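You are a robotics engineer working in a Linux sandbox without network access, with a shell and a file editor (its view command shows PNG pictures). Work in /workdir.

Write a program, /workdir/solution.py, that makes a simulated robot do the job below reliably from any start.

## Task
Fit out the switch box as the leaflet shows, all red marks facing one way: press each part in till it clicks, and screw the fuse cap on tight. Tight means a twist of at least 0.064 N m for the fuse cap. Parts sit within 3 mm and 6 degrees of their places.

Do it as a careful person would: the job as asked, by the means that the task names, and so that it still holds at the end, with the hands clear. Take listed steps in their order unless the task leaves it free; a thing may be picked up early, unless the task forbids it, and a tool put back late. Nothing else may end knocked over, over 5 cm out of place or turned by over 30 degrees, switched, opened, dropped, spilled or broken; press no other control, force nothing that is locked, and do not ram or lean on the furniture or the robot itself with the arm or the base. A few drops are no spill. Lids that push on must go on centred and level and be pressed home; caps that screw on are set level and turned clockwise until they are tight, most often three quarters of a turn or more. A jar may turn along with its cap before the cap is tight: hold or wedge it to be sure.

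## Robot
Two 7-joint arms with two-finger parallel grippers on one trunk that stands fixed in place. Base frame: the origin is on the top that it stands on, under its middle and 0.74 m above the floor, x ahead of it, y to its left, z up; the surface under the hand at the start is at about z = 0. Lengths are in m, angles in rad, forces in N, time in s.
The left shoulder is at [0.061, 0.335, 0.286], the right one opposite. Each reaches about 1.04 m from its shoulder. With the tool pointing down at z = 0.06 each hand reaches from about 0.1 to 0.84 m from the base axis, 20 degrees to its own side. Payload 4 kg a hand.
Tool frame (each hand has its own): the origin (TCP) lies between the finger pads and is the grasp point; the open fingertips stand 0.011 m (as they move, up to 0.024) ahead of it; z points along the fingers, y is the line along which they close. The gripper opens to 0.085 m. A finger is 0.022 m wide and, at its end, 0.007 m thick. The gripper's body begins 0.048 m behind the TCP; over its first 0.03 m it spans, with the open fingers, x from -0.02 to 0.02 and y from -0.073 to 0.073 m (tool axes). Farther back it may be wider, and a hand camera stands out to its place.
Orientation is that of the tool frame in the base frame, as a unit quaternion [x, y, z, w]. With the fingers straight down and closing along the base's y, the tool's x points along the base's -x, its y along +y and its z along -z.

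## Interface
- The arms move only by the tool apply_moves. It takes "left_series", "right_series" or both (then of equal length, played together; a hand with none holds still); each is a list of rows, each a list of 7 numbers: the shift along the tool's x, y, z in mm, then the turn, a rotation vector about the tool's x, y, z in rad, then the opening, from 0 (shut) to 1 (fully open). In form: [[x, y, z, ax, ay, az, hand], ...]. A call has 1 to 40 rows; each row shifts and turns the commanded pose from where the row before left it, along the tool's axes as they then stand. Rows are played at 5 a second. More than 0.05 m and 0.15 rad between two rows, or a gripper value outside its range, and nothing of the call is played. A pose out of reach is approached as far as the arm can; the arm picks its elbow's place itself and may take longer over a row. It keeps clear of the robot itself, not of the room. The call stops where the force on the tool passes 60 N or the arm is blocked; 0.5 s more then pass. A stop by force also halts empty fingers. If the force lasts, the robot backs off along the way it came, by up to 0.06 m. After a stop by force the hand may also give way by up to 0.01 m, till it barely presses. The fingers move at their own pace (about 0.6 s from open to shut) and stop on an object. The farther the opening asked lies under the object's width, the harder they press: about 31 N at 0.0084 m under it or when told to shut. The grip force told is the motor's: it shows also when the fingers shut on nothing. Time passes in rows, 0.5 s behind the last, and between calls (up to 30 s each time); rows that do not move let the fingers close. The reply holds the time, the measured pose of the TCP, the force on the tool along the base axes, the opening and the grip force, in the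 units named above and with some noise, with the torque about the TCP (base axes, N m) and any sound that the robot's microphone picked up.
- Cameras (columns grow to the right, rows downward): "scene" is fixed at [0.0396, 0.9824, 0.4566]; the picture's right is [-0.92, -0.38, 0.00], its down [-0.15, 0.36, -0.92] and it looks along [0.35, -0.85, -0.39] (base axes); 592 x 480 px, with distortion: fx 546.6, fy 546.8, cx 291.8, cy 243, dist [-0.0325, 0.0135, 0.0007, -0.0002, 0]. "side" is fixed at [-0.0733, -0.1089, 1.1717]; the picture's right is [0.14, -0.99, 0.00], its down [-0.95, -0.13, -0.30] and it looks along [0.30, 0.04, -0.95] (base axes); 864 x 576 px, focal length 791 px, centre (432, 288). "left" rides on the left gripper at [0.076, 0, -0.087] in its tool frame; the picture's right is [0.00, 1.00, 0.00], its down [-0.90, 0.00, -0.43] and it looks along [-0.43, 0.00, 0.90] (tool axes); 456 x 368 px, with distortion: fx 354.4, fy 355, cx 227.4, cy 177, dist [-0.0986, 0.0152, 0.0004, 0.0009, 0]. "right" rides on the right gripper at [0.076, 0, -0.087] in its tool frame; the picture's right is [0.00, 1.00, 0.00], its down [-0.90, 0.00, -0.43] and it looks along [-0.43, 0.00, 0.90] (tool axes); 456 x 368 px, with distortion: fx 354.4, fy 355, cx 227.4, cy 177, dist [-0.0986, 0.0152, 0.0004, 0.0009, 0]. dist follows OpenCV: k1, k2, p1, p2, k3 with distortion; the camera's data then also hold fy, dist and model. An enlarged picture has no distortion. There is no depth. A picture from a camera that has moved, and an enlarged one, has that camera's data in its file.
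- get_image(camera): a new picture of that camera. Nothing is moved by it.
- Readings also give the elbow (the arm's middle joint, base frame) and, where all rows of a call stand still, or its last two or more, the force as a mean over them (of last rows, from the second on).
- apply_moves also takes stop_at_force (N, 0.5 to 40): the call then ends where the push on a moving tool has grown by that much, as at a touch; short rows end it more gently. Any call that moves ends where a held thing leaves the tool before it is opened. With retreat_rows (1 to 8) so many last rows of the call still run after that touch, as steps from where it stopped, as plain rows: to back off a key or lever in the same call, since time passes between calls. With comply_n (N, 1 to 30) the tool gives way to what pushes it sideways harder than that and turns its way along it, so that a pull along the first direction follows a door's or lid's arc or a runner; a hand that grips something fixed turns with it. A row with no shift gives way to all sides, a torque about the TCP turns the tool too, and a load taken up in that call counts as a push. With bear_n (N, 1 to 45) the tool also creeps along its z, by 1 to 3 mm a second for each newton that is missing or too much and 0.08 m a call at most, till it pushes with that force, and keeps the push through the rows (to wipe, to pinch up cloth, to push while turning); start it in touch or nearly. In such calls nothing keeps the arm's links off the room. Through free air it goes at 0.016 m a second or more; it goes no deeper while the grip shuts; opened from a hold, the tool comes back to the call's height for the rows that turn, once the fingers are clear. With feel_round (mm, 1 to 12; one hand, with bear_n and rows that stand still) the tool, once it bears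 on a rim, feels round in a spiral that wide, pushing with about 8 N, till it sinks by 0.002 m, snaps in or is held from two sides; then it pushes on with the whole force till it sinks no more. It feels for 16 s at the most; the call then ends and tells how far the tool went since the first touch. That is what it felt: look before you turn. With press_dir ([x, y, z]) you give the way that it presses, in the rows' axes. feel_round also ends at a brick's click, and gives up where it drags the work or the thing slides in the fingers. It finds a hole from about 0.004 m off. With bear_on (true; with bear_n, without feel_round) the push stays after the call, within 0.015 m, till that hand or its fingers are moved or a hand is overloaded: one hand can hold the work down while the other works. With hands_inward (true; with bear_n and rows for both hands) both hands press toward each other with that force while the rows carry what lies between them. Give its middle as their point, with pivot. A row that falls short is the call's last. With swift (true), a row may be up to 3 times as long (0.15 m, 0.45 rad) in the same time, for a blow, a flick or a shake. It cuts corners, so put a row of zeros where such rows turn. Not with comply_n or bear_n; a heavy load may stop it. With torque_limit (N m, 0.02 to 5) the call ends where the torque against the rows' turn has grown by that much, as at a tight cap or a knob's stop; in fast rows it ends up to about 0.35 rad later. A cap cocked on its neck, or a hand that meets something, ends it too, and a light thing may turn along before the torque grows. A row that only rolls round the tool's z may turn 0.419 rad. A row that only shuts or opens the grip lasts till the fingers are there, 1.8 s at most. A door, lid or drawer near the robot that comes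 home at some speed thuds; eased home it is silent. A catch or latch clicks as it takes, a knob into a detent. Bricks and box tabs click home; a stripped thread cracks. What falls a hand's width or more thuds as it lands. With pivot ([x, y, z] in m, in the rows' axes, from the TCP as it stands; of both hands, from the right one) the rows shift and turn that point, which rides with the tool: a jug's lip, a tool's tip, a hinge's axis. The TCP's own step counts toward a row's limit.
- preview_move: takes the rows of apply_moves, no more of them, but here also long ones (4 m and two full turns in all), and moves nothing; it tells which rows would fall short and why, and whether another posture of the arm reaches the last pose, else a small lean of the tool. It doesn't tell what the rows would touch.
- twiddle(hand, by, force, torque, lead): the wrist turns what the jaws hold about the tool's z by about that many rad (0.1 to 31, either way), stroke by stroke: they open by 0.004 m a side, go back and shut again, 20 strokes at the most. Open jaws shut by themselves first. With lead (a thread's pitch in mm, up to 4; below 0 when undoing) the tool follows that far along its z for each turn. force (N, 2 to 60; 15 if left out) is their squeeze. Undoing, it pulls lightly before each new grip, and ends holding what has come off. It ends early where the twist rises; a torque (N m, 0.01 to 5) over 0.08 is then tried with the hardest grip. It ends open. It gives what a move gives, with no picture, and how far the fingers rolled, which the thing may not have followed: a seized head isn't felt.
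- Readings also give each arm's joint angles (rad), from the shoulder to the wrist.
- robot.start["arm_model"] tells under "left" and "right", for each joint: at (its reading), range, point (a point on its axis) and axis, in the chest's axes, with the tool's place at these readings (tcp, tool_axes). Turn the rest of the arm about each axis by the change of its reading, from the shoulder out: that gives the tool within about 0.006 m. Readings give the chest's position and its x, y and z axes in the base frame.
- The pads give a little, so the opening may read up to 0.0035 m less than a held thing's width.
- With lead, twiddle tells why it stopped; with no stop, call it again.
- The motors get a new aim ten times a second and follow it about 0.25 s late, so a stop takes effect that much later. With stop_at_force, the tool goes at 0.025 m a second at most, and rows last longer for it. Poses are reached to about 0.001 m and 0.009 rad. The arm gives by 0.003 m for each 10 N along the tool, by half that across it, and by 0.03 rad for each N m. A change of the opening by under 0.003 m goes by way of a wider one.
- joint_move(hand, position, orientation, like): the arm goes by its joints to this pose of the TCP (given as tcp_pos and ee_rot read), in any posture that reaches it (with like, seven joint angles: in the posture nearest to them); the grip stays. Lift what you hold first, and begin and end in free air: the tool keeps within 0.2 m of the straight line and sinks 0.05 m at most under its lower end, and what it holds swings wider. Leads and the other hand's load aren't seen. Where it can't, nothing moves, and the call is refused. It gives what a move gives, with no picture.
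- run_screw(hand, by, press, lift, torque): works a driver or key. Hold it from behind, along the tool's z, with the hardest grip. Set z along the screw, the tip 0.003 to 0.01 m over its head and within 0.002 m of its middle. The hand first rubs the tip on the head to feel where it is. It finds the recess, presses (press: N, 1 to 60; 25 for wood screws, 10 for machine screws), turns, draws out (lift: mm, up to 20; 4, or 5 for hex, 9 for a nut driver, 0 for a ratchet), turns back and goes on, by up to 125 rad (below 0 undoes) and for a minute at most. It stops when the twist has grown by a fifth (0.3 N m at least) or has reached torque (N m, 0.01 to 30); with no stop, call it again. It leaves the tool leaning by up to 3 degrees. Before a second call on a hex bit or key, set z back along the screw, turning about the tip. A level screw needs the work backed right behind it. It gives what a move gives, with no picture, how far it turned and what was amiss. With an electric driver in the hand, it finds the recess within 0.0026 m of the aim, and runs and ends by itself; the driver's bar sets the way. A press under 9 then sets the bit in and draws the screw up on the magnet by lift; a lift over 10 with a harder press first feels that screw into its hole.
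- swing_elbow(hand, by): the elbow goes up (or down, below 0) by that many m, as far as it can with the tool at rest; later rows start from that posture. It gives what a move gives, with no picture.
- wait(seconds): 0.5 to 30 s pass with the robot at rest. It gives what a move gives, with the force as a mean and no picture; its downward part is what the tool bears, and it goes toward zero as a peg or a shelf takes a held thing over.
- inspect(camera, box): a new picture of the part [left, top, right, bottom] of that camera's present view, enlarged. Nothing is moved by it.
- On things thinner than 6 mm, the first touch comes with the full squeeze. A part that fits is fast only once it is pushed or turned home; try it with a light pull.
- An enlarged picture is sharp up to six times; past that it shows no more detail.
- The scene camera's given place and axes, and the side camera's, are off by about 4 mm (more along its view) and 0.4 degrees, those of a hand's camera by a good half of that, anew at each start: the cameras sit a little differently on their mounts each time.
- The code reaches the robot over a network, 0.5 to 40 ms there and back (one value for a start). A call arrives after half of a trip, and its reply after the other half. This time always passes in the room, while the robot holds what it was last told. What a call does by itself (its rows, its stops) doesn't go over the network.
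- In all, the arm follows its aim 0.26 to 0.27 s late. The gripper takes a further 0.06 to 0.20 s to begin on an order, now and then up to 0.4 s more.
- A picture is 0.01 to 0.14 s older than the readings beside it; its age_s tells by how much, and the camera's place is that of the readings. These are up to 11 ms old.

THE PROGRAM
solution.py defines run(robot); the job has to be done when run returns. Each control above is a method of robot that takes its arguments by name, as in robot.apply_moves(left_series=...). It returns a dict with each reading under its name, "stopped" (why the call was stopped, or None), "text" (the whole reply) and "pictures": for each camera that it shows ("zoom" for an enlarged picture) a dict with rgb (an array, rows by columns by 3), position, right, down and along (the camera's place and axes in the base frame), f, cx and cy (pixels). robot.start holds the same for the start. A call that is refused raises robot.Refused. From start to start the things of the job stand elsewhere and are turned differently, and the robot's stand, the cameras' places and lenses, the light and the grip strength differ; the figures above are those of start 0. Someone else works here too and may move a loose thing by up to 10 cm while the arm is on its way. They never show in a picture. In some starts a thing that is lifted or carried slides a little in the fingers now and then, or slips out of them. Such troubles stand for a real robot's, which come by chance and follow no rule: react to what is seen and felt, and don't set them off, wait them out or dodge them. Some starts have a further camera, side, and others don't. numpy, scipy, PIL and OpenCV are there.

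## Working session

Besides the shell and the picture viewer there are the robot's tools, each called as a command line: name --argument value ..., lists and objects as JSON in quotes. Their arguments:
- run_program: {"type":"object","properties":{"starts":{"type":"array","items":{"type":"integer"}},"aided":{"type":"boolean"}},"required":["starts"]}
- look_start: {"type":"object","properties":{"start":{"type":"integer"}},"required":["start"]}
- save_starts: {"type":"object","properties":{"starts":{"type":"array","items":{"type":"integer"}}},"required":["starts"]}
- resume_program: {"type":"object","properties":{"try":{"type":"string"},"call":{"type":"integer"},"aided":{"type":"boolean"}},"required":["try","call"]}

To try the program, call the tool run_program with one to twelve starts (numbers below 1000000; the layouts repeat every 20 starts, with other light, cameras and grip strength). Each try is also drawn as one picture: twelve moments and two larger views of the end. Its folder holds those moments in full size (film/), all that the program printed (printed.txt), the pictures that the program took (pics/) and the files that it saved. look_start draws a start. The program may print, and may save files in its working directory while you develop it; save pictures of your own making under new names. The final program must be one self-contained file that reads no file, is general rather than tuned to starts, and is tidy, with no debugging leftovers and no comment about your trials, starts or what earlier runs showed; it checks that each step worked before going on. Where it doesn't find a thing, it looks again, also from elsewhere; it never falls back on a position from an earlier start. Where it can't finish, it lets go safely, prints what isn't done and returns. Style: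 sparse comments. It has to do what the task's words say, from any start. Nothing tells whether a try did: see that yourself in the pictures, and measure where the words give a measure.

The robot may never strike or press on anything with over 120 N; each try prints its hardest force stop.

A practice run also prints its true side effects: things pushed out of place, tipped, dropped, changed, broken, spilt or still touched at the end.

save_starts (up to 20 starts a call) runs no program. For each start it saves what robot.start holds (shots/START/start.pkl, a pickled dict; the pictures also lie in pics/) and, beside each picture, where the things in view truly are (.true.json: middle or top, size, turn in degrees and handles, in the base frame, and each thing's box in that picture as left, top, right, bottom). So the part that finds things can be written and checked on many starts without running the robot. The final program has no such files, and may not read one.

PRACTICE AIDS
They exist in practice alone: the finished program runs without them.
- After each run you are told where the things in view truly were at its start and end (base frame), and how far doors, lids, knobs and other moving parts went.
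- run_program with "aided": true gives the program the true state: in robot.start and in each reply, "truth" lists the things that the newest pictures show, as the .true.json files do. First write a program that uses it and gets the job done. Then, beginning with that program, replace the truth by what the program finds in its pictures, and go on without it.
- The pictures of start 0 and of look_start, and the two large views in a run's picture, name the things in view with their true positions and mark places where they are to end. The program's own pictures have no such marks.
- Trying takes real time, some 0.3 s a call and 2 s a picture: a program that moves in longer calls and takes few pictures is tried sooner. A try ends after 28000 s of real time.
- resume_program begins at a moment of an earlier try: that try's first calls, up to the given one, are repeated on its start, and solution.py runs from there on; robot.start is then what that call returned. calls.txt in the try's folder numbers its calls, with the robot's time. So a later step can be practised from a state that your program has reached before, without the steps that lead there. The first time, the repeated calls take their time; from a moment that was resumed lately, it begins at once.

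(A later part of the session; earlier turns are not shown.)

run_program --starts '[40,41,42,43,44,45,46,47,48,49]' --aided true

```text
start 40: the program ran to its end; ended at 893 s after 498 calls; force stops 0; side effects: none; picture: runs/022_start40/film.png
truly, at the start (base frame, m): cartridge fuse middle [0.272, -0.378, 0.02], turned -89.0 degrees; switch box middle [0.361, -0.03, 0.021], turned -92.0 degrees; pilot lamp module middle [0.623, 0.242, 0.017], turned 92.0 degrees; narrow switch module middle [0.43, 0.408, 0.021], turned 12.0 degrees; three-pin socket module middle [0.4, 0.334, 0.019], turned 92.0 degrees; fan regulator module middle [0.306, 0.366, 0.025], turned -153.0 degrees; fuse holder module middle [0.491, 0.362, 0.022], turned -151.0 degrees; narrow switch module middle [0.257, 0.23, 0.021], turned -179.0 degrees; two-pin socket module middle [0.307, 0.522, 0.015], turned -49.0 degrees; wide switch module middle [0.196, -0.036, 0.017], turned -30.0 degrees; trim frame middle [0.38, -0.271, 0.016], turned -89.0 degrees; trim frame middle [0.465, -0.27, 0.016], turned -89.0 degrees; regulator knob middle [0.425, -0.543, 0.009], turned 38.0 degrees; fuse cap middle [0.298, -0.438, 0.014], turned -72.0 degrees; three-pin adaptor middle [0.153, 0.09, 0.024], turned -30.0 degrees; plug-in night lamp middle [0.224, -0.288, 0.026], turned -93.0 degrees
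truly, at the end (base frame, m): switch box middle [0.361, -0.031, 0.021], turned -92.0 degrees; pilot lamp module middle [0.398, 0.031, 0.041], turned -92.0 degrees; narrow switch module middle [0.397, 0.006, 0.041], turned -92.0 degrees; three-pin socket module middle [0.395, -0.032, 0.039], turned -92.0 degrees; fan regulator module middle [0.393, -0.082, 0.045], turned -92.0 degrees; fuse holder module middle [0.313, 0.034, 0.042], turned 88.0 degrees; narrow switch module middle [0.312, 0.009, 0.041], turned -92.0 degrees; two-pin socket module middle [0.311, -0.029, 0.039], turned -92.0 degrees; wide switch module middle [0.309, -0.079, 0.041], turned -92.0 degrees; trim frame middle [0.311, -0.029, 0.047], turned -92.0 degrees; trim frame middle [0.395, -0.032, 0.047], turned -92.0 degrees; regulator knob middle [0.393, -0.082, 0.063], turned -103.0 degrees; fuse cap middle [0.313, 0.034, 0.064], turned 84.0 degrees; three-pin adaptor middle [0.395, -0.032, 0.072], turned -92.0 degrees; plug-in night lamp middle [0.311, -0.029, 0.069], turned 88.0 degrees; blue parts tray middle [0.363, 0.285, 0.008], turned -91.0 degrees
The switch box is fitted out.
 498  893.1 end cpu 97 rss 407

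start 41: the program ran to its end; ended at 924 s after 513 calls; force stops 0; side effects: none; picture: runs/022_start41/film.png
truly, at the start (base frame, m): cartridge fuse middle [0.276, -0.285, 0.02], turned -90.0 degrees; switch box middle [0.41, 0.077, 0.021], turned -88.0 degrees; pilot lamp module middle [0.159, 0.128, 0.017], turned 142.0 degrees; narrow switch module middle [0.363, 0.309, 0.021], turned -44.0 degrees; three-pin socket module middle [0.492, 0.41, 0.019], turned 94.0 degrees; fan regulator module middle [0.387, 0.463, 0.025], turned -136.0 degrees; fuse holder module middle [0.453, 0.486, 0.022], turned -151.0 degrees; narrow switch module middle [0.227, 0.398, 0.021], turned -173.0 degrees; two-pin socket module middle [0.251, 0.286, 0.019], turned -1.0 degrees; wide switch module middle [0.268, 0.108, 0.017], turned -138.0 degrees; trim frame middle [0.386, -0.18, 0.016], turned -90.0 degrees; trim frame middle [0.471, -0.18, 0.016], turned -90.0 degrees; regulator knob middle [0.374, -0.424, 0.009], turned -173.0 degrees; fuse cap middle [0.624, -0.372, 0.01], turned 44.0 degrees; three-pin adaptor middle [0.146, -0.009, 0.024], turned 14.0 degrees; plug-in night lamp middle [0.266, -0.171, 0.029], turned -180.0 degrees
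truly, at the end (base frame, m): cartridge fuse middle [0.358, 0.137, 0.052], turned -32.0 degrees; switch box middle [0.41, 0.077, 0.021], turned -88.0 degrees; pilot lamp module middle [0.442, 0.14, 0.041], turned 93.0 degrees; narrow switch module middle [0.443, 0.115, 0.041], turned -88.0 degrees; three-pin socket module middle [0.444, 0.078, 0.039], turned -88.0 degrees; fan regulator module middle [0.446, 0.028, 0.045], turned -88.0 degrees; fuse holder module middle [0.358, 0.137, 0.042], turned 92.0 degrees; narrow switch module middle [0.359, 0.112, 0.041], turned -88.0 degrees; two-pin socket module middle [0.36, 0.075, 0.039], turned 92.0 degrees; wide switch module middle [0.362, 0.025, 0.041], turned -88.0 degrees; trim frame middle [0.444, 0.078, 0.047], turned -88.0 degrees; trim frame middle [0.36, 0.075, 0.047], turned -88.0 degrees; regulator knob middle [0.446, 0.028, 0.063], turned -87.0 degrees; fuse cap middle [0.358, 0.137, 0.064], turned 126.0 degrees; three-pin adaptor middle [0.444, 0.078, 0.062], turned -88.0 degrees; plug-in night lamp middle [0.36, 0.075, 0.069], turned 92.0 degrees
Trying again: the adaptor did not go in.
The switch box is fitted out.
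 513  924.1 end cpu 83 rss 395

start 42: the program ran to its end; ended at 4185 s after 1928 calls; force stops 0; side effects: none; picture: runs/022_start42/film.png
truly, at the start (base frame, m): switch box middle [0.303, 0.016, 0.021], turned -177.0 degrees; pilot lamp module middle [0.365, 0.483, 0.017], turned 113.0 degrees; narrow switch module middle [0.226, 0.38, 0.021], turned -110.0 degrees; three-pin socket module middle [0.4, 0.402, 0.019], turned 8.0 degrees; fan regulator module middle [0.419, 0.212, 0.025], turned 37.0 degrees; fuse holder module middle [0.276, 0.167, 0.022], turned 137.0 degrees; narrow switch module middle [0.04, 0.239, 0.017], turned -35.0 degrees; two-pin socket module middle [0.017, 0.118, 0.015], turned 113.0 degrees; wide switch module middle [0.405, 0.303, 0.021], turned 81.0 degrees; trim frame middle [0.336, -0.28, 0.016], turned -90.0 degrees; trim frame middle [0.421, -0.28, 0.016], turned -90.0 degrees; regulator knob middle [0.518, -0.427, 0.009], turned 84.0 degrees; fuse cap middle [0.286, -0.447, 0.014], turned 175.0 degrees; three-pin adaptor middle [0.153, -0.018, 0.024], turned -179.0 degrees; plug-in night lamp middle [0.248, -0.543, 0.031], turned -38.0 degrees; switch box leaflet middle [0.579, -0.004, 0.133], turned -90.0 degrees
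truly, at the end (base frame, m): cartridge fuse middle [0.226, -0.385, 0.02], turned -90.0 degrees; switch box middle [0.303, 0.016, 0.021], turned -177.0 degrees; pilot lamp module middle [0.368, -0.016, 0.041], turned 3.0 degrees; narrow switch module middle [0.343, -0.016, 0.041], turned -178.0 degrees; three-pin socket module middle [0.305, -0.018, 0.039], turned -177.0 degrees; fan regulator module middle [0.255, -0.021, 0.045], turned -177.0 degrees; fuse holder module middle [0.363, 0.068, 0.042], turned -177.0 degrees; narrow switch module middle [0.339, 0.067, 0.041], turned -177.0 degrees; two-pin socket module middle [0.301, 0.066, 0.039], turned 3.0 degrees; wide switch module middle [0.251, 0.063, 0.041], turned -177.0 degrees; trim frame middle [0.305, -0.018, 0.047], turned 3.0 degrees; trim frame middle [0.301, 0.066, 0.047], turned -177.0 degrees; regulator knob middle [0.518, -0.427, 0.009], turned 84.0 degrees; fuse cap middle [0.286, -0.447, 0.014], turned 175.0 degrees; three-pin adaptor middle [0.153, -0.018, 0.024], turned -179.0 degrees; plug-in night lamp middle [0.248, -0.543, 0.031], turned -38.0 degrees
Trying again: no clear way.
Trying again: no clear way.
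Trying again: no clear way.
Trying again: no clear way.
Trying again: no clear way.
Trying again: no clear way.
Trying again: no clear way.
Trying again: no clear way.
Trying again: no clear way.
Trying again: no fuse was found.
Trying again: no clear way.
Trying again: no clear way.
Trying again: no clear way.
Trying again: no clear way.
Trying again: no clear way.
Trying again: no clear way.
Trying again: no fuse was found.
Trying again: no fuse was found.
Stopped: too many tries.
Not done: fuse, knob, fuse cap, adaptor, night lamp.
1928 4185.1 end cpu 495 rss 605

start 43: the program ran to its end; ended at 1060 s after 636 calls; force stops 0; side effects: none; picture: runs/022_start43/film.png
truly, at the start (base frame, m): cartridge fuse middle [0.276, -0.335, 0.02], turned -90.0 degrees; switch box middle [0.406, 0.04, 0.021], turned -91.0 degrees; pilot lamp module middle [0.18, 0.069, 0.017], turned -50.0 degrees; narrow switch module middle [0.267, 0.026, 0.017], turned -56.0 degrees; three-pin socket module middle [0.472, 0.37, 0.019], turned 42.0 degrees; fan regulator module middle [0.237, 0.552, 0.021], turned -156.0 degrees; fuse holder module middle [0.449, 0.193, 0.022], turned 111.0 degrees; narrow switch module middle [0.423, 0.294, 0.021], turned -42.0 degrees; two-pin socket module middle [0.24, 0.399, 0.019], turned 75.0 degrees; wide switch module middle [0.352, 0.38, 0.021], turned 117.0 degrees; trim frame middle [0.386, -0.23, 0.016], turned -90.0 degrees; trim frame middle [0.471, -0.23, 0.016], turned -90.0 degrees; regulator knob middle [0.597, -0.408, 0.009], turned 50.0 degrees; fuse cap middle [0.246, -0.476, 0.01], turned 0.0 degrees; three-pin adaptor middle [0.301, -0.135, 0.029], turned 17.0 degrees; plug-in night lamp middle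 [0.231, -0.186, 0.035], turned 14.0 degrees
truly, at the end (base frame, m): cartridge fuse middle [0.357, 0.104, 0.052], turned -30.0 degrees; switch box middle [0.406, 0.04, 0.021], turned -91.0 degrees; pilot lamp module middle [0.442, 0.102, 0.041], turned -91.0 degrees; narrow switch module middle [0.441, 0.077, 0.041], turned -91.0 degrees; three-pin socket module middle [0.44, 0.039, 0.039], turned -91.0 degrees; fan regulator module middle [0.439, -0.011, 0.045], turned -91.0 degrees; fuse holder module middle [0.357, 0.104, 0.042], turned 89.0 degrees; narrow switch module middle [0.357, 0.079, 0.041], turned -91.0 degrees; two-pin socket module middle [0.356, 0.041, 0.039], turned 89.0 degrees; wide switch module middle [0.355, -0.009, 0.041], turned -91.0 degrees; trim frame middle [0.356, 0.041, 0.047], turned -91.0 degrees; trim frame middle [0.44, 0.039, 0.047], turned -91.0 degrees; regulator knob middle [0.439, -0.011, 0.063], turned -91.0 degrees; fuse cap middle [0.357, 0.104, 0.064], turned 57.0 degrees; three-pin adaptor middle [0.44, 0.039, 0.062], turned -91.0 degrees; plug-in night lamp middle [0.356, 0.041, 0.069], turned 89.0 degrees
Trying again: no clear way.
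A click was not heard at the frame, though all near it was pressed home.
A click was not heard at the frame, though all near it was pressed home.
The switch box is fitted out.
 636 1060.4 end cpu 96 rss 499

start 44: the program ran to its end; ended at 941 s after 538 calls; force stops 0; side effects: none; picture: runs/022_start44/film.png
truly, at the start (base frame, m): cartridge fuse middle [0.258, -0.355, 0.02], turned -85.0 degrees; switch box middle [0.269, 0.028, 0.021], turned 76.0 degrees; pilot lamp module middle [0.32, 0.357, 0.021], turned -32.0 degrees; narrow switch module middle [0.354, 0.235, 0.021], turned 116.0 degrees; three-pin socket module middle [0.413, 0.326, 0.019], turned 157.0 degrees; fan regulator module middle [0.371, 0.43, 0.025], turned -125.0 degrees; fuse holder module middle [0.24, 0.323, 0.022], turned 38.0 degrees; narrow switch module middle [0.674, 0.299, 0.017], turned 68.0 degrees; two-pin socket module middle [0.464, 0.44, 0.019], turned 124.0 degrees; wide switch module middle [0.471, 0.092, 0.017], turned -142.0 degrees; trim frame middle [0.358, -0.241, 0.016], turned -85.0 degrees; trim frame middle [0.443, -0.233, 0.016], turned -85.0 degrees; regulator knob middle [0.419, -0.36, 0.013], turned 71.0 degrees; fuse cap middle [0.205, -0.156, 0.014], turned 88.0 degrees; three-pin adaptor middle [0.297, -0.404, 0.028], turned 74.0 degrees; plug-in night lamp middle [0.216, -0.396, 0.035], turned 99.0 degrees
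truly, at the end (base frame, m): switch box middle [0.269, 0.028, 0.021], turned 76.0 degrees; pilot lamp module middle [0.221, -0.024, 0.041], turned -104.0 degrees; narrow switch module middle [0.227, 0.0, 0.041], turned 76.0 degrees; three-pin socket module middle [0.236, 0.036, 0.039], turned 76.0 degrees; fan regulator module middle [0.248, 0.085, 0.045], turned 76.0 degrees; fuse holder module middle [0.302, -0.045, 0.042], turned 76.0 degrees; narrow switch module middle [0.308, -0.021, 0.041], turned 76.0 degrees; two-pin socket module middle [0.317, 0.016, 0.039], turned 76.0 degrees; wide switch module middle [0.33, 0.064, 0.041], turned 76.0 degrees; trim frame middle [0.236, 0.036, 0.047], turned -104.0 degrees; trim frame middle [0.317, 0.016, 0.047], turned 76.0 degrees; regulator knob middle [0.248, 0.085, 0.063], turned 75.0 degrees; fuse cap middle [0.303, -0.045, 0.065], turned 124.0 degrees; three-pin adaptor middle [0.236, 0.036, 0.062], turned 76.0 degrees; plug-in night lamp middle [0.317, 0.016, 0.069], turned 76.0 degrees; blue parts tray middle [0.347, -0.282, 0.012], turned -85.0 degrees
Trying again: the pilot lamp was not in the grip.
The switch box is fitted out.
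 538  941.2 end cpu 139 rss 647

start 45: the program ran to its end; ended at 1056 s after 558 calls; force stops 0; side effects: none; picture: runs/022_start45/film.png
truly, at the start (base frame, m): cartridge fuse middle [0.265, -0.334, 0.02], turned -86.0 degrees; switch box middle [0.416, 0.058, 0.021], turned -87.0 degrees; pilot lamp module middle [0.31, 0.32, 0.021], turned 159.0 degrees; narrow switch module middle [0.363, 0.386, 0.021], turned -178.0 degrees; three-pin socket module middle [0.24, 0.309, 0.019], turned 173.0 degrees; fan regulator module middle [0.42, 0.474, 0.025], turned 82.0 degrees; fuse holder module middle [0.239, 0.368, 0.022], turned 75.0 degrees; narrow switch module middle [0.367, 0.267, 0.021], turned 68.0 degrees; two-pin socket module middle [0.256, -0.019, 0.015], turned -62.0 degrees; wide switch module middle [0.448, 0.295, 0.021], turned 11.0 degrees; trim frame middle [0.368, -0.223, 0.016], turned -86.0 degrees; trim frame middle [0.452, -0.217, 0.016], turned -86.0 degrees; regulator knob middle [0.358, -0.506, 0.009], turned -1.0 degrees; fuse cap middle [0.314, -0.335, 0.014], turned 55.0 degrees; three-pin adaptor middle [0.173, -0.382, 0.021], turned -70.0 degrees; plug-in night lamp middle [0.259, -0.083, 0.02], turned -112.0 degrees
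truly, at the end (base frame, m): cartridge fuse middle [0.272, 0.066, 0.003], turned -65.0 degrees; switch box middle [0.416, 0.059, 0.021], turned -86.0 degrees; pilot lamp module middle [0.447, 0.123, 0.041], turned 93.0 degrees; narrow switch module middle [0.364, 0.093, 0.041], turned -86.0 degrees; three-pin socket module middle [0.45, 0.061, 0.039], turned -87.0 degrees; fan regulator module middle [0.453, 0.011, 0.045], turned -87.0 degrees; fuse holder module middle [0.362, 0.118, 0.042], turned 94.0 degrees; narrow switch module middle [0.448, 0.098, 0.041], turned -87.0 degrees; two-pin socket module middle [0.366, 0.055, 0.039], turned -86.0 degrees; wide switch module middle [0.37, 0.006, 0.041], turned -87.0 degrees; trim frame middle [0.366, 0.055, 0.047], turned -86.0 degrees; trim frame middle [0.45, 0.061, 0.047], turned -87.0 degrees; regulator knob middle [0.358, -0.506, 0.009], turned -1.0 degrees; fuse cap middle [0.314, -0.335, 0.014], turned 55.0 degrees; three-pin adaptor middle [0.173, -0.382, 0.021], turned -70.0 degrees; plug-in night lamp middle [0.259, -0.083, 0.02], turned -112.0 degrees
Trying again: the fuse did not go in.
Trying again: no way to grip the fuse.
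Trying again: no way to grip the fuse.
Trying again: no way to grip the fuse.
Trying again: no way to grip the fuse.
Trying again: no way to grip the fuse.
Stopped: too many tries.
Not done: fuse, knob, fuse cap, adaptor, night lamp.
 558 1056.0 end cpu 216 rss 769

start 46: the program ran to its end; ended at 940 s after 519 calls; force stops 0; side effects: none; picture: runs/022_start46/film.png
truly, at the start (base frame, m): cartridge fuse middle [0.276, -0.435, 0.02], turned -90.0 degrees; switch box middle [0.298, -0.067, 0.021], turned -42.0 degrees; pilot lamp module middle [0.297, 0.144, 0.021], turned 18.0 degrees; narrow switch module middle [0.488, 0.333, 0.021], turned -118.0 degrees; three-pin socket module middle [0.386, 0.223, 0.019], turned 7.0 degrees; fan regulator module middle [0.25, 0.217, 0.025], turned 47.0 degrees; fuse holder module middle [0.295, 0.32, 0.022], turned -170.0 degrees; narrow switch module middle [0.398, 0.121, 0.021], turned 39.0 degrees; two-pin socket module middle [0.059, 0.2, 0.015], turned -2.0 degrees; wide switch module middle [0.141, 0.13, 0.017], turned 93.0 degrees; trim frame middle [0.386, -0.33, 0.016], turned -90.0 degrees; trim frame middle [0.471, -0.33, 0.016], turned -90.0 degrees; regulator knob middle [0.605, -0.334, 0.009], turned -147.0 degrees; fuse cap middle [0.228, -0.358, 0.014], turned -102.0 degrees; three-pin adaptor middle [0.168, -0.451, 0.024], turned -65.0 degrees; plug-in night lamp middle [0.467, -0.511, 0.035], turned -147.0 degrees
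truly, at the end (base frame, m): cartridge fuse middle [0.218, -0.062, 0.052], turned -9.0 degrees; switch box middle [0.298, -0.067, 0.021], turned -42.0 degrees; pilot lamp module middle [0.274, 0.0, 0.041], turned -42.0 degrees; narrow switch module middle [0.237, -0.079, 0.041], turned -41.0 degrees; three-pin socket module middle [0.321, -0.041, 0.039], turned -42.0 degrees; fan regulator module middle [0.358, -0.074, 0.045], turned -42.0 degrees; fuse holder module middle [0.218, -0.062, 0.042], turned 138.0 degrees; narrow switch module middle [0.293, -0.016, 0.041], turned -42.0 degrees; two-pin socket module middle [0.265, -0.104, 0.039], turned 138.0 degrees; wide switch module middle [0.302, -0.137, 0.041], turned -42.0 degrees; trim frame middle [0.321, -0.041, 0.047], turned 139.0 degrees; trim frame middle [0.265, -0.104, 0.047], turned 138.0 degrees; regulator knob middle [0.358, -0.074, 0.063], turned -41.0 degrees; fuse cap middle [0.218, -0.062, 0.064], turned -157.0 degrees; three-pin adaptor middle [0.321, -0.041, 0.062], turned -42.0 degrees; plug-in night lamp middle [0.264, -0.104, 0.069], turned -41.0 degrees
Trying again: the two-pin socket was not in the grip.
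The switch box is fitted out.
 519  939.7 end cpu 135 rss 396

start 47: the program ran to its end; ended at 1055 s after 562 calls; force stops 0; side effects: none; picture: runs/022_start47/film.png
truly, at the start (base frame, m): switch box middle [0.368, 0.128, 0.021], turned 14.0 degrees; pilot lamp module middle [0.151, 0.204, 0.017], turned 13.0 degrees; narrow switch module middle [0.266, 0.49, 0.021], turned 0.0 degrees; three-pin socket module middle [0.487, 0.418, 0.019], turned 31.0 degrees; fan regulator module middle [0.34, 0.549, 0.025], turned 90.0 degrees; fuse holder module middle [0.651, 0.421, 0.018], turned 90.0 degrees; narrow switch module middle [0.11, 0.506, 0.017], turned 161.0 degrees; two-pin socket module middle [0.448, 0.521, 0.019], turned 53.0 degrees; wide switch module middle [0.322, 0.454, 0.021], turned 10.0 degrees; trim frame middle [0.35, -0.134, 0.016], turned -89.0 degrees; trim frame middle [0.435, -0.133, 0.016], turned -89.0 degrees; regulator knob middle [0.159, -0.229, 0.009], turned 3.0 degrees; fuse cap middle [0.569, -0.219, 0.01], turned -144.0 degrees; three-pin adaptor middle [0.111, 0.067, 0.024], turned 43.0 degrees; plug-in night lamp middle [0.158, -0.132, 0.031], turned 23.0 degrees; blue parts tray middle [0.371, 0.44, 0.008], turned -90.0 degrees
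truly, at the end (base frame, m): switch box middle [0.368, 0.128, 0.021], turned 14.0 degrees; pilot lamp module middle [0.299, 0.147, 0.041], turned -166.0 degrees; narrow switch module middle [0.323, 0.152, 0.041], turned 13.0 degrees; three-pin socket module middle [0.36, 0.161, 0.039], turned 14.0 degrees; fan regulator module middle [0.408, 0.172, 0.045], turned 14.0 degrees; fuse holder module middle [0.319, 0.064, 0.042], turned 14.0 degrees; narrow switch module middle [0.343, 0.07, 0.041], turned 14.0 degrees; two-pin socket module middle [0.38, 0.079, 0.039], turned 14.0 degrees; wide switch module middle [0.428, 0.091, 0.041], turned 13.0 degrees; trim frame middle [0.36, 0.161, 0.047], turned 13.0 degrees; trim frame middle [0.38, 0.079, 0.047], turned 13.0 degrees; regulator knob middle [0.408, 0.172, 0.063], turned 13.0 degrees; fuse cap middle [0.319, 0.064, 0.064], turned -98.0 degrees; three-pin adaptor middle [0.36, 0.161, 0.062], turned 14.0 degrees; plug-in night lamp middle [0.38, 0.079, 0.069], turned 14.0 degrees; blue parts tray middle [0.336, -0.174, 0.012], turned -90.0 degrees
The switch box is fitted out.
 562 1055.5 end cpu 93 rss 401

start 48: the program ran to its end; ended at 788 s after 440 calls; force stops 0; side effects: sb dial is still touched; picture: runs/022_start48/film.png
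truly, at the start (base frame, m): cartridge fuse middle [0.276, -0.435, 0.02], turned -90.0 degrees; switch box middle [0.326, -0.077, 0.021], turned -87.0 degrees; pilot lamp module middle [0.579, 0.203, 0.017], turned -176.0 degrees; narrow switch module middle [0.12, 0.21, 0.017], turned 161.0 degrees; three-pin socket module middle [0.274, 0.362, 0.019], turned 14.0 degrees; fan regulator module middle [0.391, 0.212, 0.025], turned -4.0 degrees; fuse holder module middle [0.326, 0.121, 0.022], turned -8.0 degrees; narrow switch module middle [0.467, 0.338, 0.021], turned -24.0 degrees; two-pin socket module middle [0.276, 0.24, 0.019], turned -150.0 degrees; wide switch module middle [0.487, 0.262, 0.021], turned 169.0 degrees; trim frame middle [0.386, -0.33, 0.016], turned -90.0 degrees; trim frame middle [0.471, -0.33, 0.016], turned -90.0 degrees; regulator knob middle [0.098, -0.216, 0.009], turned 54.0 degrees; fuse cap middle [0.241, -0.243, 0.014], turned 119.0 degrees; three-pin adaptor middle [0.152, -0.005, 0.024], turned 120.0 degrees; plug-in night lamp middle [0.482, -0.173, 0.031], turned 138.0 degrees
truly, at the end (base frame, m): cartridge fuse middle [0.276, -0.435, 0.02], turned -90.0 degrees; switch box middle [0.326, -0.077, 0.021], turned -87.0 degrees; pilot lamp module middle [0.357, -0.013, 0.041], turned -87.0 degrees; narrow switch module middle [0.358, -0.038, 0.041], turned -87.0 degrees; three-pin socket module middle [0.36, -0.075, 0.039], turned -87.0 degrees; fan regulator module middle [0.457, -0.004, 0.149], turned 135.0 degrees; fuse holder module middle [0.326, 0.121, 0.022], turned -8.0 degrees; narrow switch module middle [0.467, 0.338, 0.021], turned -24.0 degrees; two-pin socket module middle [0.276, 0.24, 0.019], turned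 -150.0 degrees; wide switch module middle [0.487, 0.262, 0.021], turned 169.0 degrees; trim frame middle [0.386, -0.33, 0.016], turned -90.0 degrees; trim frame middle [0.471, -0.33, 0.016], turned -90.0 degrees; regulator knob middle [0.098, -0.216, 0.009], turned 54.0 degrees; fuse cap middle [0.241, -0.243, 0.014], turned 119.0 degrees; three-pin adaptor middle [0.152, -0.005, 0.024], turned 120.0 degrees; plug-in night lamp middle [0.482, -0.173, 0.031], turned 138.0 degrees
Trying again: the fan regulator was not in the grip.
Trying again: the fan regulator cannot be fitted as it is held.
Trying again: no clear way.
Trying again: no clear way.
Trying again: no clear way.
Trying again: no clear way.
Trying again: no clear way.
Trying again: no clear way.
Trying again: no clear way.
Stopped: too many tries.
Stopped: no clear way.
Not done: fan regulator, fuse holder, narrow switch, two-pin socket, wide switch, frame, frame, fuse, knob, fuse cap, adaptor, night lamp.
 440  787.7 end cpu 186 rss 987

start 49: the program ran to its end; ended at 834 s after 518 calls; force stops 0; side effects: none; picture: runs/022_start49/film.png
truly, at the start (base frame, m): cartridge fuse middle [0.276, -0.335, 0.02], turned -90.0 degrees; switch box middle [0.266, 0.061, 0.021], turned -84.0 degrees; pilot lamp module middle [0.437, 0.136, 0.017], turned -156.0 degrees; narrow switch module middle [0.251, 0.479, 0.021], turned 91.0 degrees; three-pin socket module middle [0.435, 0.318, 0.019], turned 120.0 degrees; fan regulator module middle [0.389, 0.423, 0.025], turned -89.0 degrees; fuse holder module middle [0.465, -0.015, 0.018], turned 113.0 degrees; narrow switch module middle [0.23, 0.407, 0.021], turned 177.0 degrees; two-pin socket module middle [0.454, 0.43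, 0.019], turned -169.0 degrees; wide switch module middle [0.31, 0.26, 0.021], turned -96.0 degrees; trim frame middle [0.386, -0.23, 0.016], turned -90.0 degrees; trim frame middle [0.471, -0.23, 0.016], turned -90.0 degrees; regulator knob middle [0.447, -0.466, 0.009], turned -141.0 degrees; fuse cap middle [0.414, -0.084, 0.01], turned -96.0 degrees; three-pin adaptor middle [0.575, -0.317, 0.024], turned 156.0 degrees; plug-in night lamp middle [0.301, -0.386, 0.035], turned 85.0 degrees
truly, at the end (base frame, m): switch box middle [0.267, 0.061, 0.021], turned -84.0 degrees; pilot lamp module middle [0.294, 0.126, 0.041], turned -84.0 degrees; narrow switch module middle [0.213, 0.093, 0.041], turned -84.0 degrees; three-pin socket module middle [0.3, 0.064, 0.039], turned -84.0 degrees; fan regulator module middle [0.306, 0.015, 0.045], turned -84.0 degrees; fuse holder module middle [0.21, 0.118, 0.042], turned 96.0 degrees; narrow switch module middle [0.297, 0.102, 0.041], turned -84.0 degrees; two-pin socket module middle [0.217, 0.056, 0.039], turned 96.0 degrees; wide switch module middle [0.222, 0.006, 0.041], turned -84.0 degrees; trim frame middle [0.217, 0.056, 0.047], turned -84.0 degrees; trim frame middle [0.3, 0.064, 0.047], turned -84.0 degrees; fuse cap middle [0.211, 0.118, 0.064], turned -76.0 degrees; three-pin adaptor middle [0.3, 0.064, 0.062], turned -84.0 degrees; plug-in night lamp middle [0.217, 0.055, 0.069], turned 96.0 degrees; blue parts tray middle [0.371, -0.27, 0.012], turned -90.0 degrees; blue parts tray middle [0.371, 0.34, 0.008], turned -90.0 degrees
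The switch box is fitted out.
 518  834.4 end cpu 87 rss 399
```

```bash
cd /workdir; ls runs/022_start40; sed -n '/== knob/,$p' runs/022_start40/log.txt | cut -c1-260
```

```text
calls.txt
film
film.png
log.txt
pics
printed.txt
rec.pkl
solution.py
 397  669.6 == knob
 397  669.6 plan direct right cost 0.1 lean 0 goal [394.6 -82.3  54.4]
 401  681.6 see knob mid [ 426.2 -543.7    8.3] yaw 37.2 tilt 0.0 fit 0.88 v1 SURE
 401  681.6 examined knob -> [-0.4  0.   0. ] [ 0.  -0.  -0.9]
 405  686.9    apply r {'stop_at_force': 5} [ 426.2 -543.2   28.5] F [0.8, 0.1, 0.0] gap 0.0503 
 407  689.6 pick True gap 30.2
 409  698.7 held [-0.  0. -0.] [  0.    0.  -11.2] fit 0.60 0.64 0.58 stay [-0.   0.1  0.3] [ 0.1  0.2 -0. ] true [-1.   0.3 -0.1] t0
 410  698.7 box [-0.4  0.1 -0. ] [ 0.   0.  -0.1] sup 0.67 3285
 412  700.4 held [-0. -0.  0.] [ 0.  0. -0.] fit 0.40 0.46 0.49 stay [ 0.   0.  -0.1] [-0. -0.  0.] true [-1.   0.2  0.3] t0
 413  700.4 box [-0.2 -0.3  0. ] [ 0.  -0.  -0.3] sup 0.72 2230
 414  701.7 over [ 0.2  0.1 13.3] [-0.1  0.  -0.2]
 415  703.6    apply r {'stop_at_force': 5} [393.9 -81.9  93. ] F [-0.1, -0.7, 0.9] gap 0.0302 stopped in row 7 (right hand): the force on the tool changed by as much as was asked; the commanded pose now lies on the row's line, as far along as the tool got
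 416  707.1    apply r {'bear_n': 18, 'feel_round': 3} [392.4 -82.5  82.9] F [0.7, -0.4, 1.5] gap 0.0302 the right tool went since the first touch: [-0.0015, -0.0007, -0.0098] / heard: snap / stopped in row 6 (right hand): it sank and bears again, or is held f
 416  707.1 in True [ 0.3 -1.4 -0.2] [ 0.3  0.2 -0.2]
 418  709.2 eased [-0.1 -0.1  2.2]
 422  712.9 seated True [ 0.  -0.1  0.7] [ 0. -0. -0.] fit 0.84
 422  712.9 done knob clicks 11
 422  712.9 == fuse cap
 422  712.9 plan direct right cost 0.4 lean 0 goal [313.9  34.   58.4]
 425  719.6 see fuse cap mid [ 299.1 -439.2   14. ] yaw 0.5 tilt 0.0 fit 0.83 v1 SURE
 425  719.6 examined fuse cap -> [-0.2  0.3 -0. ] [-0.   0.  -0.3]
 429  725.1    apply r {'stop_at_force': 5} [ 299.4 -439.1   35.8] F [-0.3, -0.7, -0.1] gap 0.0294 
 431  727.6 pick True gap 22.0
 433  732.2 held [ 0. -0. -0.] [-0. -0.  0.] fit 0.74 0.72 0.65 stay [-0.1  0.   0.7] [ 0. -0. -0.] true [ 0.  -0.1  0.3] t0
 434  732.2 box [-0.   0.5 -0. ] [-0.   0.   0.2] sup 0.65 3796
 436  733.9 held [-0.  0. -0.] [-0. -0.  0.] fit 0.70 0.70 0.71 stay [-0.  -0.   0.8] [-0.2 -0.  -0. ] true [-0.   0.3 -0.2] t0
 437  733.9 box [ 0.5 -0.1 -0. ] [ 0. -0.  0.] sup 0.75 2645
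 438  735.2 over [-0.3  0.2 12.5] [ 0.1  0.1 -0.1]
 439  737.8    apply r {'stop_at_force': 5} [313.7  33.5  90.3] F [-0.1, 1.4, 0.7] gap 0.022 
 440  739.5    apply r {'bear_n': 8} [313.9  34.   89.1] F [-0.9, 0.0, 7.8] gap 0.022 
 440  739.5 in True [ 0.5 -0.6 -1.1] [ 0.  -0.1 -0.1]
 441  744.3    apply r {'bear_n': 4, 'torque_limit': 0.15} [313.6  33.5  88.6] F [-1.4, 0.3, 3.8] gap 0.022 
 444  780.3    twidd r  [313.3  33.1  87.5] F [1.3, 0.0, 0.3] gap 0.0328 fingers rolled: 6.301 / strokes: 3
 445  806.2    twidd r  [313.5  33.7  86.5] F [-0.2, 0.2, -0.2] gap 0.0328 fingers rolled: 3.351 / strokes: 3 / stopped: the twist at the wrist rose to the torque asked for
 448  808.4 seated True [ 0.1  0.3 -0.9] [ 0.1 -0.  -0. ] fit 0.90
 448  808.4 done fuse cap clicks 11
 448  808.4 == adaptor
 448  808.4 plan direct right cost 0.1 lean 0 goal [396.6 -32.4  38.9]
 451  815.8 see adaptor mid [154.  89.  24.] yaw -30.0 tilt 0.0 fit 0.67 v1 
 451  815.8 see adaptor mid [154.  89.  24.] yaw -30.0 tilt 0.0 fit 0.72 v2 SURE
 451  815.8 examined adaptor -> [1.9 0.9 2.8] [ 0.  -0.  -0.6]
 455  822.6    apply r {'stop_at_force': 5} [153.7  88.9  50.7] F [0.1, 0.5, -0.3] gap 0.0603 
 457  825.3 pick True gap 40.1
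 459  827.7 held [-0.  0. -0.] [0. 0. 0.] fit 0.60 0.58 0.52 stay [ 0.1  0.1 -0.1] [ 0.3  0.  -0. ] true [0.4 0.2 0.7] t1
 460  827.7 box [-0.2 -0.2  0. ] [ 0.  0. -0.] sup 0.71 3000
 462  829.6 held [-0.  0. -0.] [0. 0. 0.] fit 0.62 0.62 0.56 stay [ 0.   0.2 -0.5] [ 0.5  0.  -0. ] true [ 0.1 -0.4  0.3] t1
 463  829.6 box [ 0.2 -0.  -0. ] [ 0. -0. -0.] sup 0.74 2755
 464  831.0 over [-0.1  0.6 17.6] [0.1 0.1 0.2]
 465  833.5    apply r {'stop_at_force': 5} [395.2 -31.7  98.4] F [-0.1, 0.7, -2.6] gap 0.0401 heard: snap / stopped in row 10 (right hand): the force on the tool changed by as much as was asked; the commanded pose now lies on the row's line, as far along as t
 465  833.5 in True [-1.  -1.   8.4] [-0.1  0.5  0.3]
 467  835.6 eased [-1.7  2.5  1. ]
 470  837.9 seated True [ 0.6 -0.6 -0.3] [-0.1  0.1 -0.1] fit 0.52
 470  837.9 done adaptor clicks 12
 470  837.9 == night lamp
 470  837.9 plan direct left cost 2.3 lean 45 goal [311.4 -29.   38.4]
 475  852.3 see night lamp mid [ 222.8 -288.7   29.5] yaw 87.4 tilt 28.5 fit 0.66 v1 
 475  852.3 see night lamp mid [ 223.4 -288.5   26.3] yaw 86.8 tilt 45.3 fit 0.65 v3 SURE
 475  852.3 examined night lamp -> [-0.3 -0.6  1. ] [-0.2  0.1 -0.6]
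 479  858.7    apply l {'stop_at_force': 5} [ 222.8 -287.9   44.1] F [-0.2, 1.4, -0.1] gap 0.0599 
 481  861.4 pick True gap 39.9
 483  870.1 held [-0.  0. -0.] [-0. -0. -0.] fit 0.89 0.74 0.73 stay [ 0.3 -0.1  0.8] [-0.3 -0.   0. ] true [ 0.4  0.1 -0.6] t2
 484  870.1 box [ 0.2 -1.5 -0.1] [-0.  -0.   0.2] sup 0.73 3152
 486  872.5 held [ 0. -0.  0.] [-0. -0. -0.] fit 0.88 0.73 0.75 stay [0.1 0.2 0.2] [ 0.5 -0.   0. ] true [-0.2 -0.7 -0.4] t1
 487  872.5 box [0.1 0.8 0. ] [-0.  0. -0.] sup 0.74 2645
 488  874.2 over [-0.3  0.2 18.4] [0.2 0.2 0. ]
 489  876.0    apply l {'stop_at_force': 5} [299.4 -28.6  94.7] F [3.0, -0.1, -0.8] gap 0.0399 stopped in row 7 (left hand): the force on the tool changed by as much as was asked; the commanded pose now lies on the row's line, as far along as the tool got
 490  880.1    apply l {'bear_n': 18, 'feel_round': 3} [298.5 -28.7  81.7] F [1.1, -0.6, 2.2] gap 0.0399 the left tool went since the first touch: [-0.0007, 0.0001, -0.0066] / heard: snap / stopped in row 6 (left hand): it sank and bears again, or is held from
 490  880.1 in True [-0.3  1.1  0.2] [1.3 0.1 0.1]
 492  882.2 eased [ 0.  -1.2  1. ]
 496  885.5 seated True [-0.   0.4  0.6] [-0.  -0.1  0.1] fit 0.91
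 496  885.5 done night lamp clicks 13
 498  893.1 end cpu 97 rss 407
```

View /workdir/runs/022_start40/film.png

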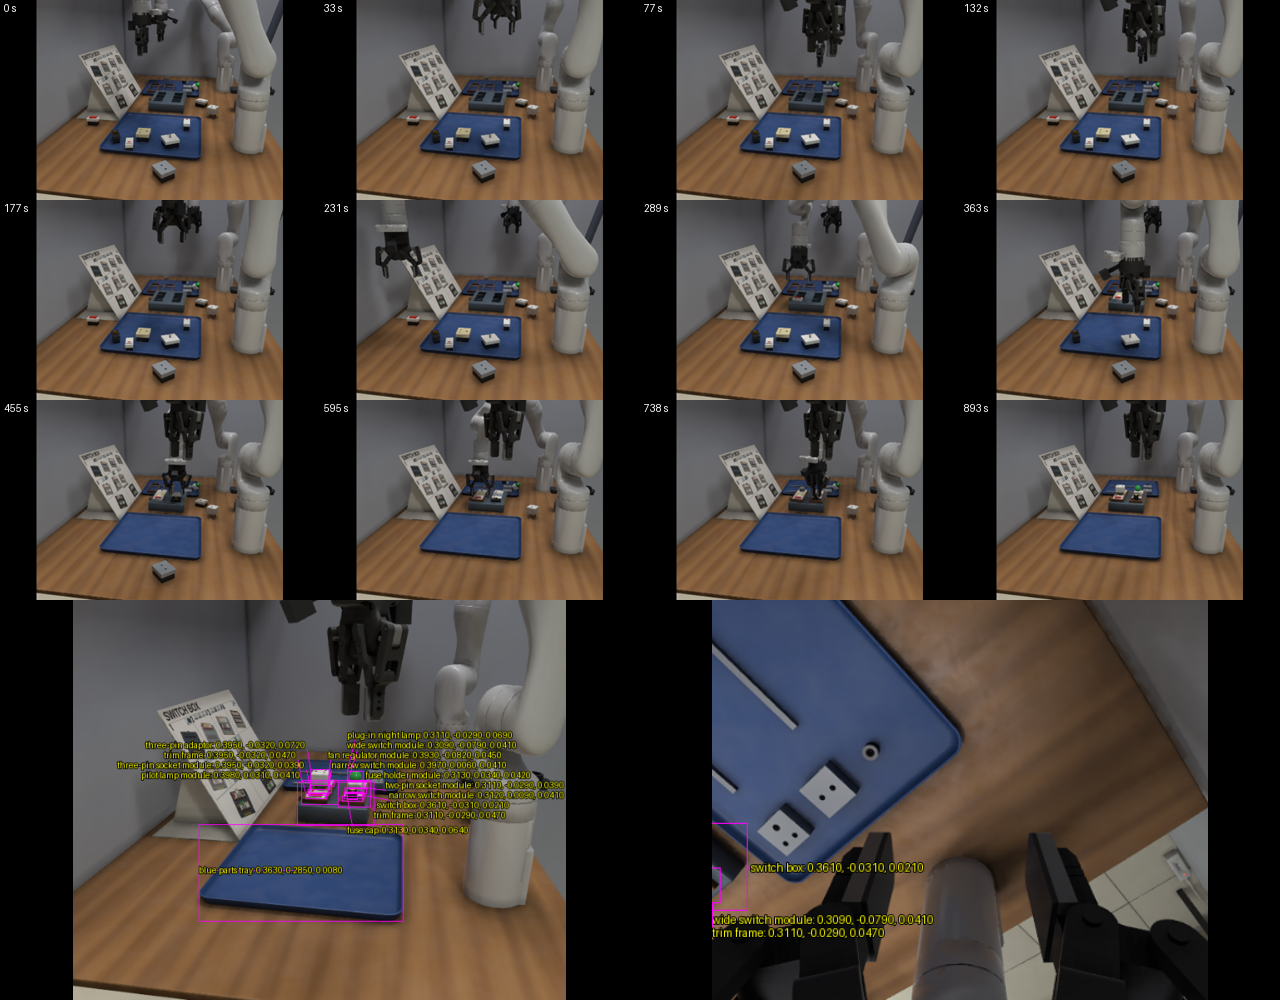

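```bash
cd /workdir && for s in 41 43 44 46 47 49; do echo "--- $s"; sed -n '/== adaptor/,/== night/p' runs/022_start$s/log.txt | grep -A12 ' over ' | grep -v -e 'held' -e ' box ' -e '== ' | cut -c1-250 | head -16; done
```

```text
--- 41
 422  704.9 over [-0.5  0.2 20. ] [0.1 0.1 0.2]
 423  706.3    apply r {'stop_at_force': 5} [448.3  78.6 106.7] F [-0.2, -1.1, 0.4] gap 0.04 stopped in row 4 (right hand): the force on the tool changed by as much as was asked; the commanded pose now lies on the row's line, as far along as the tool
 424  723.4    apply r {'bear_n': 18, 'feel_round': 3} [447.1  76.5 106.6] F [3.1, 0.1, 7.0] gap 0.04 the right tool went since the first touch: [-0.0015, -0.002, 0.0]
 425  740.2    apply r {'bear_n': 25, 'feel_round': 3} [449.2  75.3 106.5] F [0.0, 2.4, 6.6] gap 0.04 the right tool went since the first touch: [0.0026, -0.0013, 0.0]
 425  740.2 in False [ 2.4  1.3 19.8] [ 0.3  0.7 -0.9]
 433  745.3 over [-0.6  0.6 19.9] [0.  0.2 0. ]
 434  746.6    apply r {'stop_at_force': 5} [448.3  78.8 106.7] F [0.1, 0.2, 1.3] gap 0.04 stopped in row 4 (right hand): the force on the tool changed by as much as was asked; the commanded pose now lies on the row's line, as far along as the tool g
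 435  763.8    apply r {'bear_n': 18, 'feel_round': 3} [447.   76.1 106.6] F [3.2, -0.1, 6.3] gap 0.04 the right tool went since the first touch: [-0.0011, -0.0025, 0.0]
 436  780.5    apply r {'bear_n': 25, 'feel_round': 3} [449.8  74.9 106.3] F [-1.4, 3.0, 7.1] gap 0.04 the right tool went since the first touch: [0.003, -0.001, 0.0]
 436  780.5 in False [ 2.6  2.3 19.6] [ 0.3  0.8 -1. ]
 444  785.5 over [-0.4  0.1 20. ] [ 0.   0.2 -0. ]
 445  787.0    apply r {'stop_at_force': 5} [448.2  78.7 106.6] F [0.4, -0.9, 1.7] gap 0.04 stopped in row 5 (right hand): the force on the tool changed by as much as was asked; the commanded pose now lies on the row's line, as far along as the tool 
 446  804.1    apply r {'bear_n': 18, 'feel_round': 3} [448.4  76.3 106.5] F [2.3, 0.9, 6.0] gap 0.04 the right tool went since the first touch: [0.0001, -0.0025, 0.0]
 447  820.9    apply r {'bear_n': 25, 'feel_round': 3} [452.5  76.6 105.7] F [1.6, 1.6, 5.9] gap 0.04 the right tool went since the first touch: [0.0042, 0.0004, -0.0005]
 447  820.9 in False [ 1.7  4.7 19.1] [ 0.1  0.2 -1. ]
 448  822.0 TROUBLE the adaptor did not go in
--- 43
 601 1003.8 over [ 0.3 -0.3 18.3] [ 0.  -0.2 -0.1]
 602 1007.4    apply r {'stop_at_force': 5} [439.9  41.1  92.8] F [-0.3, 1.0, 0.2] gap 0.042 stopped in row 15 (right hand): the force on the tool changed by as much as was asked; the commanded pose now lies on the row's line, as far along as the too
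 603 1009.1    apply r {'bear_n': 18} [440.   40.8  86.8] F [-4.5, -3.2, 18.0] gap 0.042 heard: snap
 603 1009.1 in True [-0.4  0.  -2.1] [-0.1  0.1 -0.1]
 605 1011.2 eased [-0.6 -1.6 12. ]
 609 1014.6 seated True [ 0.2 -0.5 -0.4] [0. 0. 0.] fit 0.62
 609 1014.6 done adaptor clicks 12
--- 44
 505  892.8 over [ 0.  -0.2 18.6] [-0.  -0.1 -0.2]
 506  896.1    apply r {'stop_at_force': 5} [236.5  36.2  94.1] F [-0.3, 0.5, 0.1] gap 0.0399 stopped in row 14 (right hand): the force on the tool changed by as much as was asked; the commanded pose now lies on the row's line, as far along as the to
 507  897.9    apply r {'bear_n': 18} [236.7  36.2  88.3] F [0.4, -4.8, 18.4] gap 0.0399 heard: snap
 507  897.9 in True [-0.1 -0.3 -0.7] [-0.   0.  -0.2]
 509  899.9 eased [-0.2 -3.6 14.3]
 513  903.5 seated True [-0.1  0.1 -0.4] [0. 0. 0.] fit 0.55
 513  903.5 done adaptor clicks 12
--- 46
 486  889.3 over [ 0.4  0.2 18.2] [ 0.  -0.1 -0. ]
 487  892.8    apply r {'stop_at_force': 5} [326.  -45.7  92.6] F [0.4, 1.7, 0.3] gap 0.0423 stopped in row 15 (right hand): the force on the tool changed by as much as was asked; the commanded pose now lies on the row's line, as far along as the too
 488  894.6    apply r {'bear_n': 18} [326.1 -45.9  85.9] F [-4.8, -0.4, 18.6] gap 0.0423 heard: snap
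 488  894.6 in True [-1.6  0.7 -2.9] [0.2 0.2 0.2]
 490  896.7 eased [-1.7  0.6 12. ]
 494  900.7 seated True [-0.7  0.  -0.4] [-0.   0.1 -0.1] fit 0.91
 494  900.7 done adaptor clicks 12
--- 47
 527  994.4 over [ 0.2 -0.3 18.7] [-0.1 -0.   0.1]
 528  996.9    apply r {'stop_at_force': 5} [359.9 160.8  98.7] F [-0.3, 0.8, 0.1] gap 0.0419 stopped in row 10 (right hand): the force on the tool changed by as much as was asked; the commanded pose now lies on the row's line, as far along as the to
 529  998.7    apply r {'bear_n': 18} [359.8 160.9  87.6] F [-2.5, -4.2, 13.9] gap 0.0419 heard: snap
 529  998.7 in True [ 0.1 -0.1 -0.1] [-0.2 -0.1 -0.3]
 531 1000.8 eased [-1.  -2.5 11.1]
 535 1004.4 seated True [ 0.9 -0.4 -0.6] [ 0. -0. -0.] fit 0.62
 535 1004.4 done adaptor clicks 12
--- 49
 462  739.4 over [ 0.3  0.1 17.5] [-0.2  0.  -0.2]
 463  742.6    apply r {'stop_at_force': 5} [300.2  65.2  94.1] F [-0.4, 0.8, 1.8] gap 0.0419 heard: pop / stopped in row 13 (right hand): the force on the tool changed by as much as was asked; the commanded pose now lies on the row's line, as far al
 464  744.3    apply r {'bear_n': 18} [300.4  65.7  87.7] F [-4.6, -2.2, 17.4] gap 0.0419 heard: snap, snap
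 464  744.3 in True [-0.4 -0.2 -1.5] [-0.2  0.  -0.1]
 466  746.4 eased [-2.2 -1.9 14.6]
 470  750.0 seated True [-0.6 -0.  -0.2] [ 0.  -0.1 -0.2] fit 0.71
 470  750.0 done adaptor clicks 12
```

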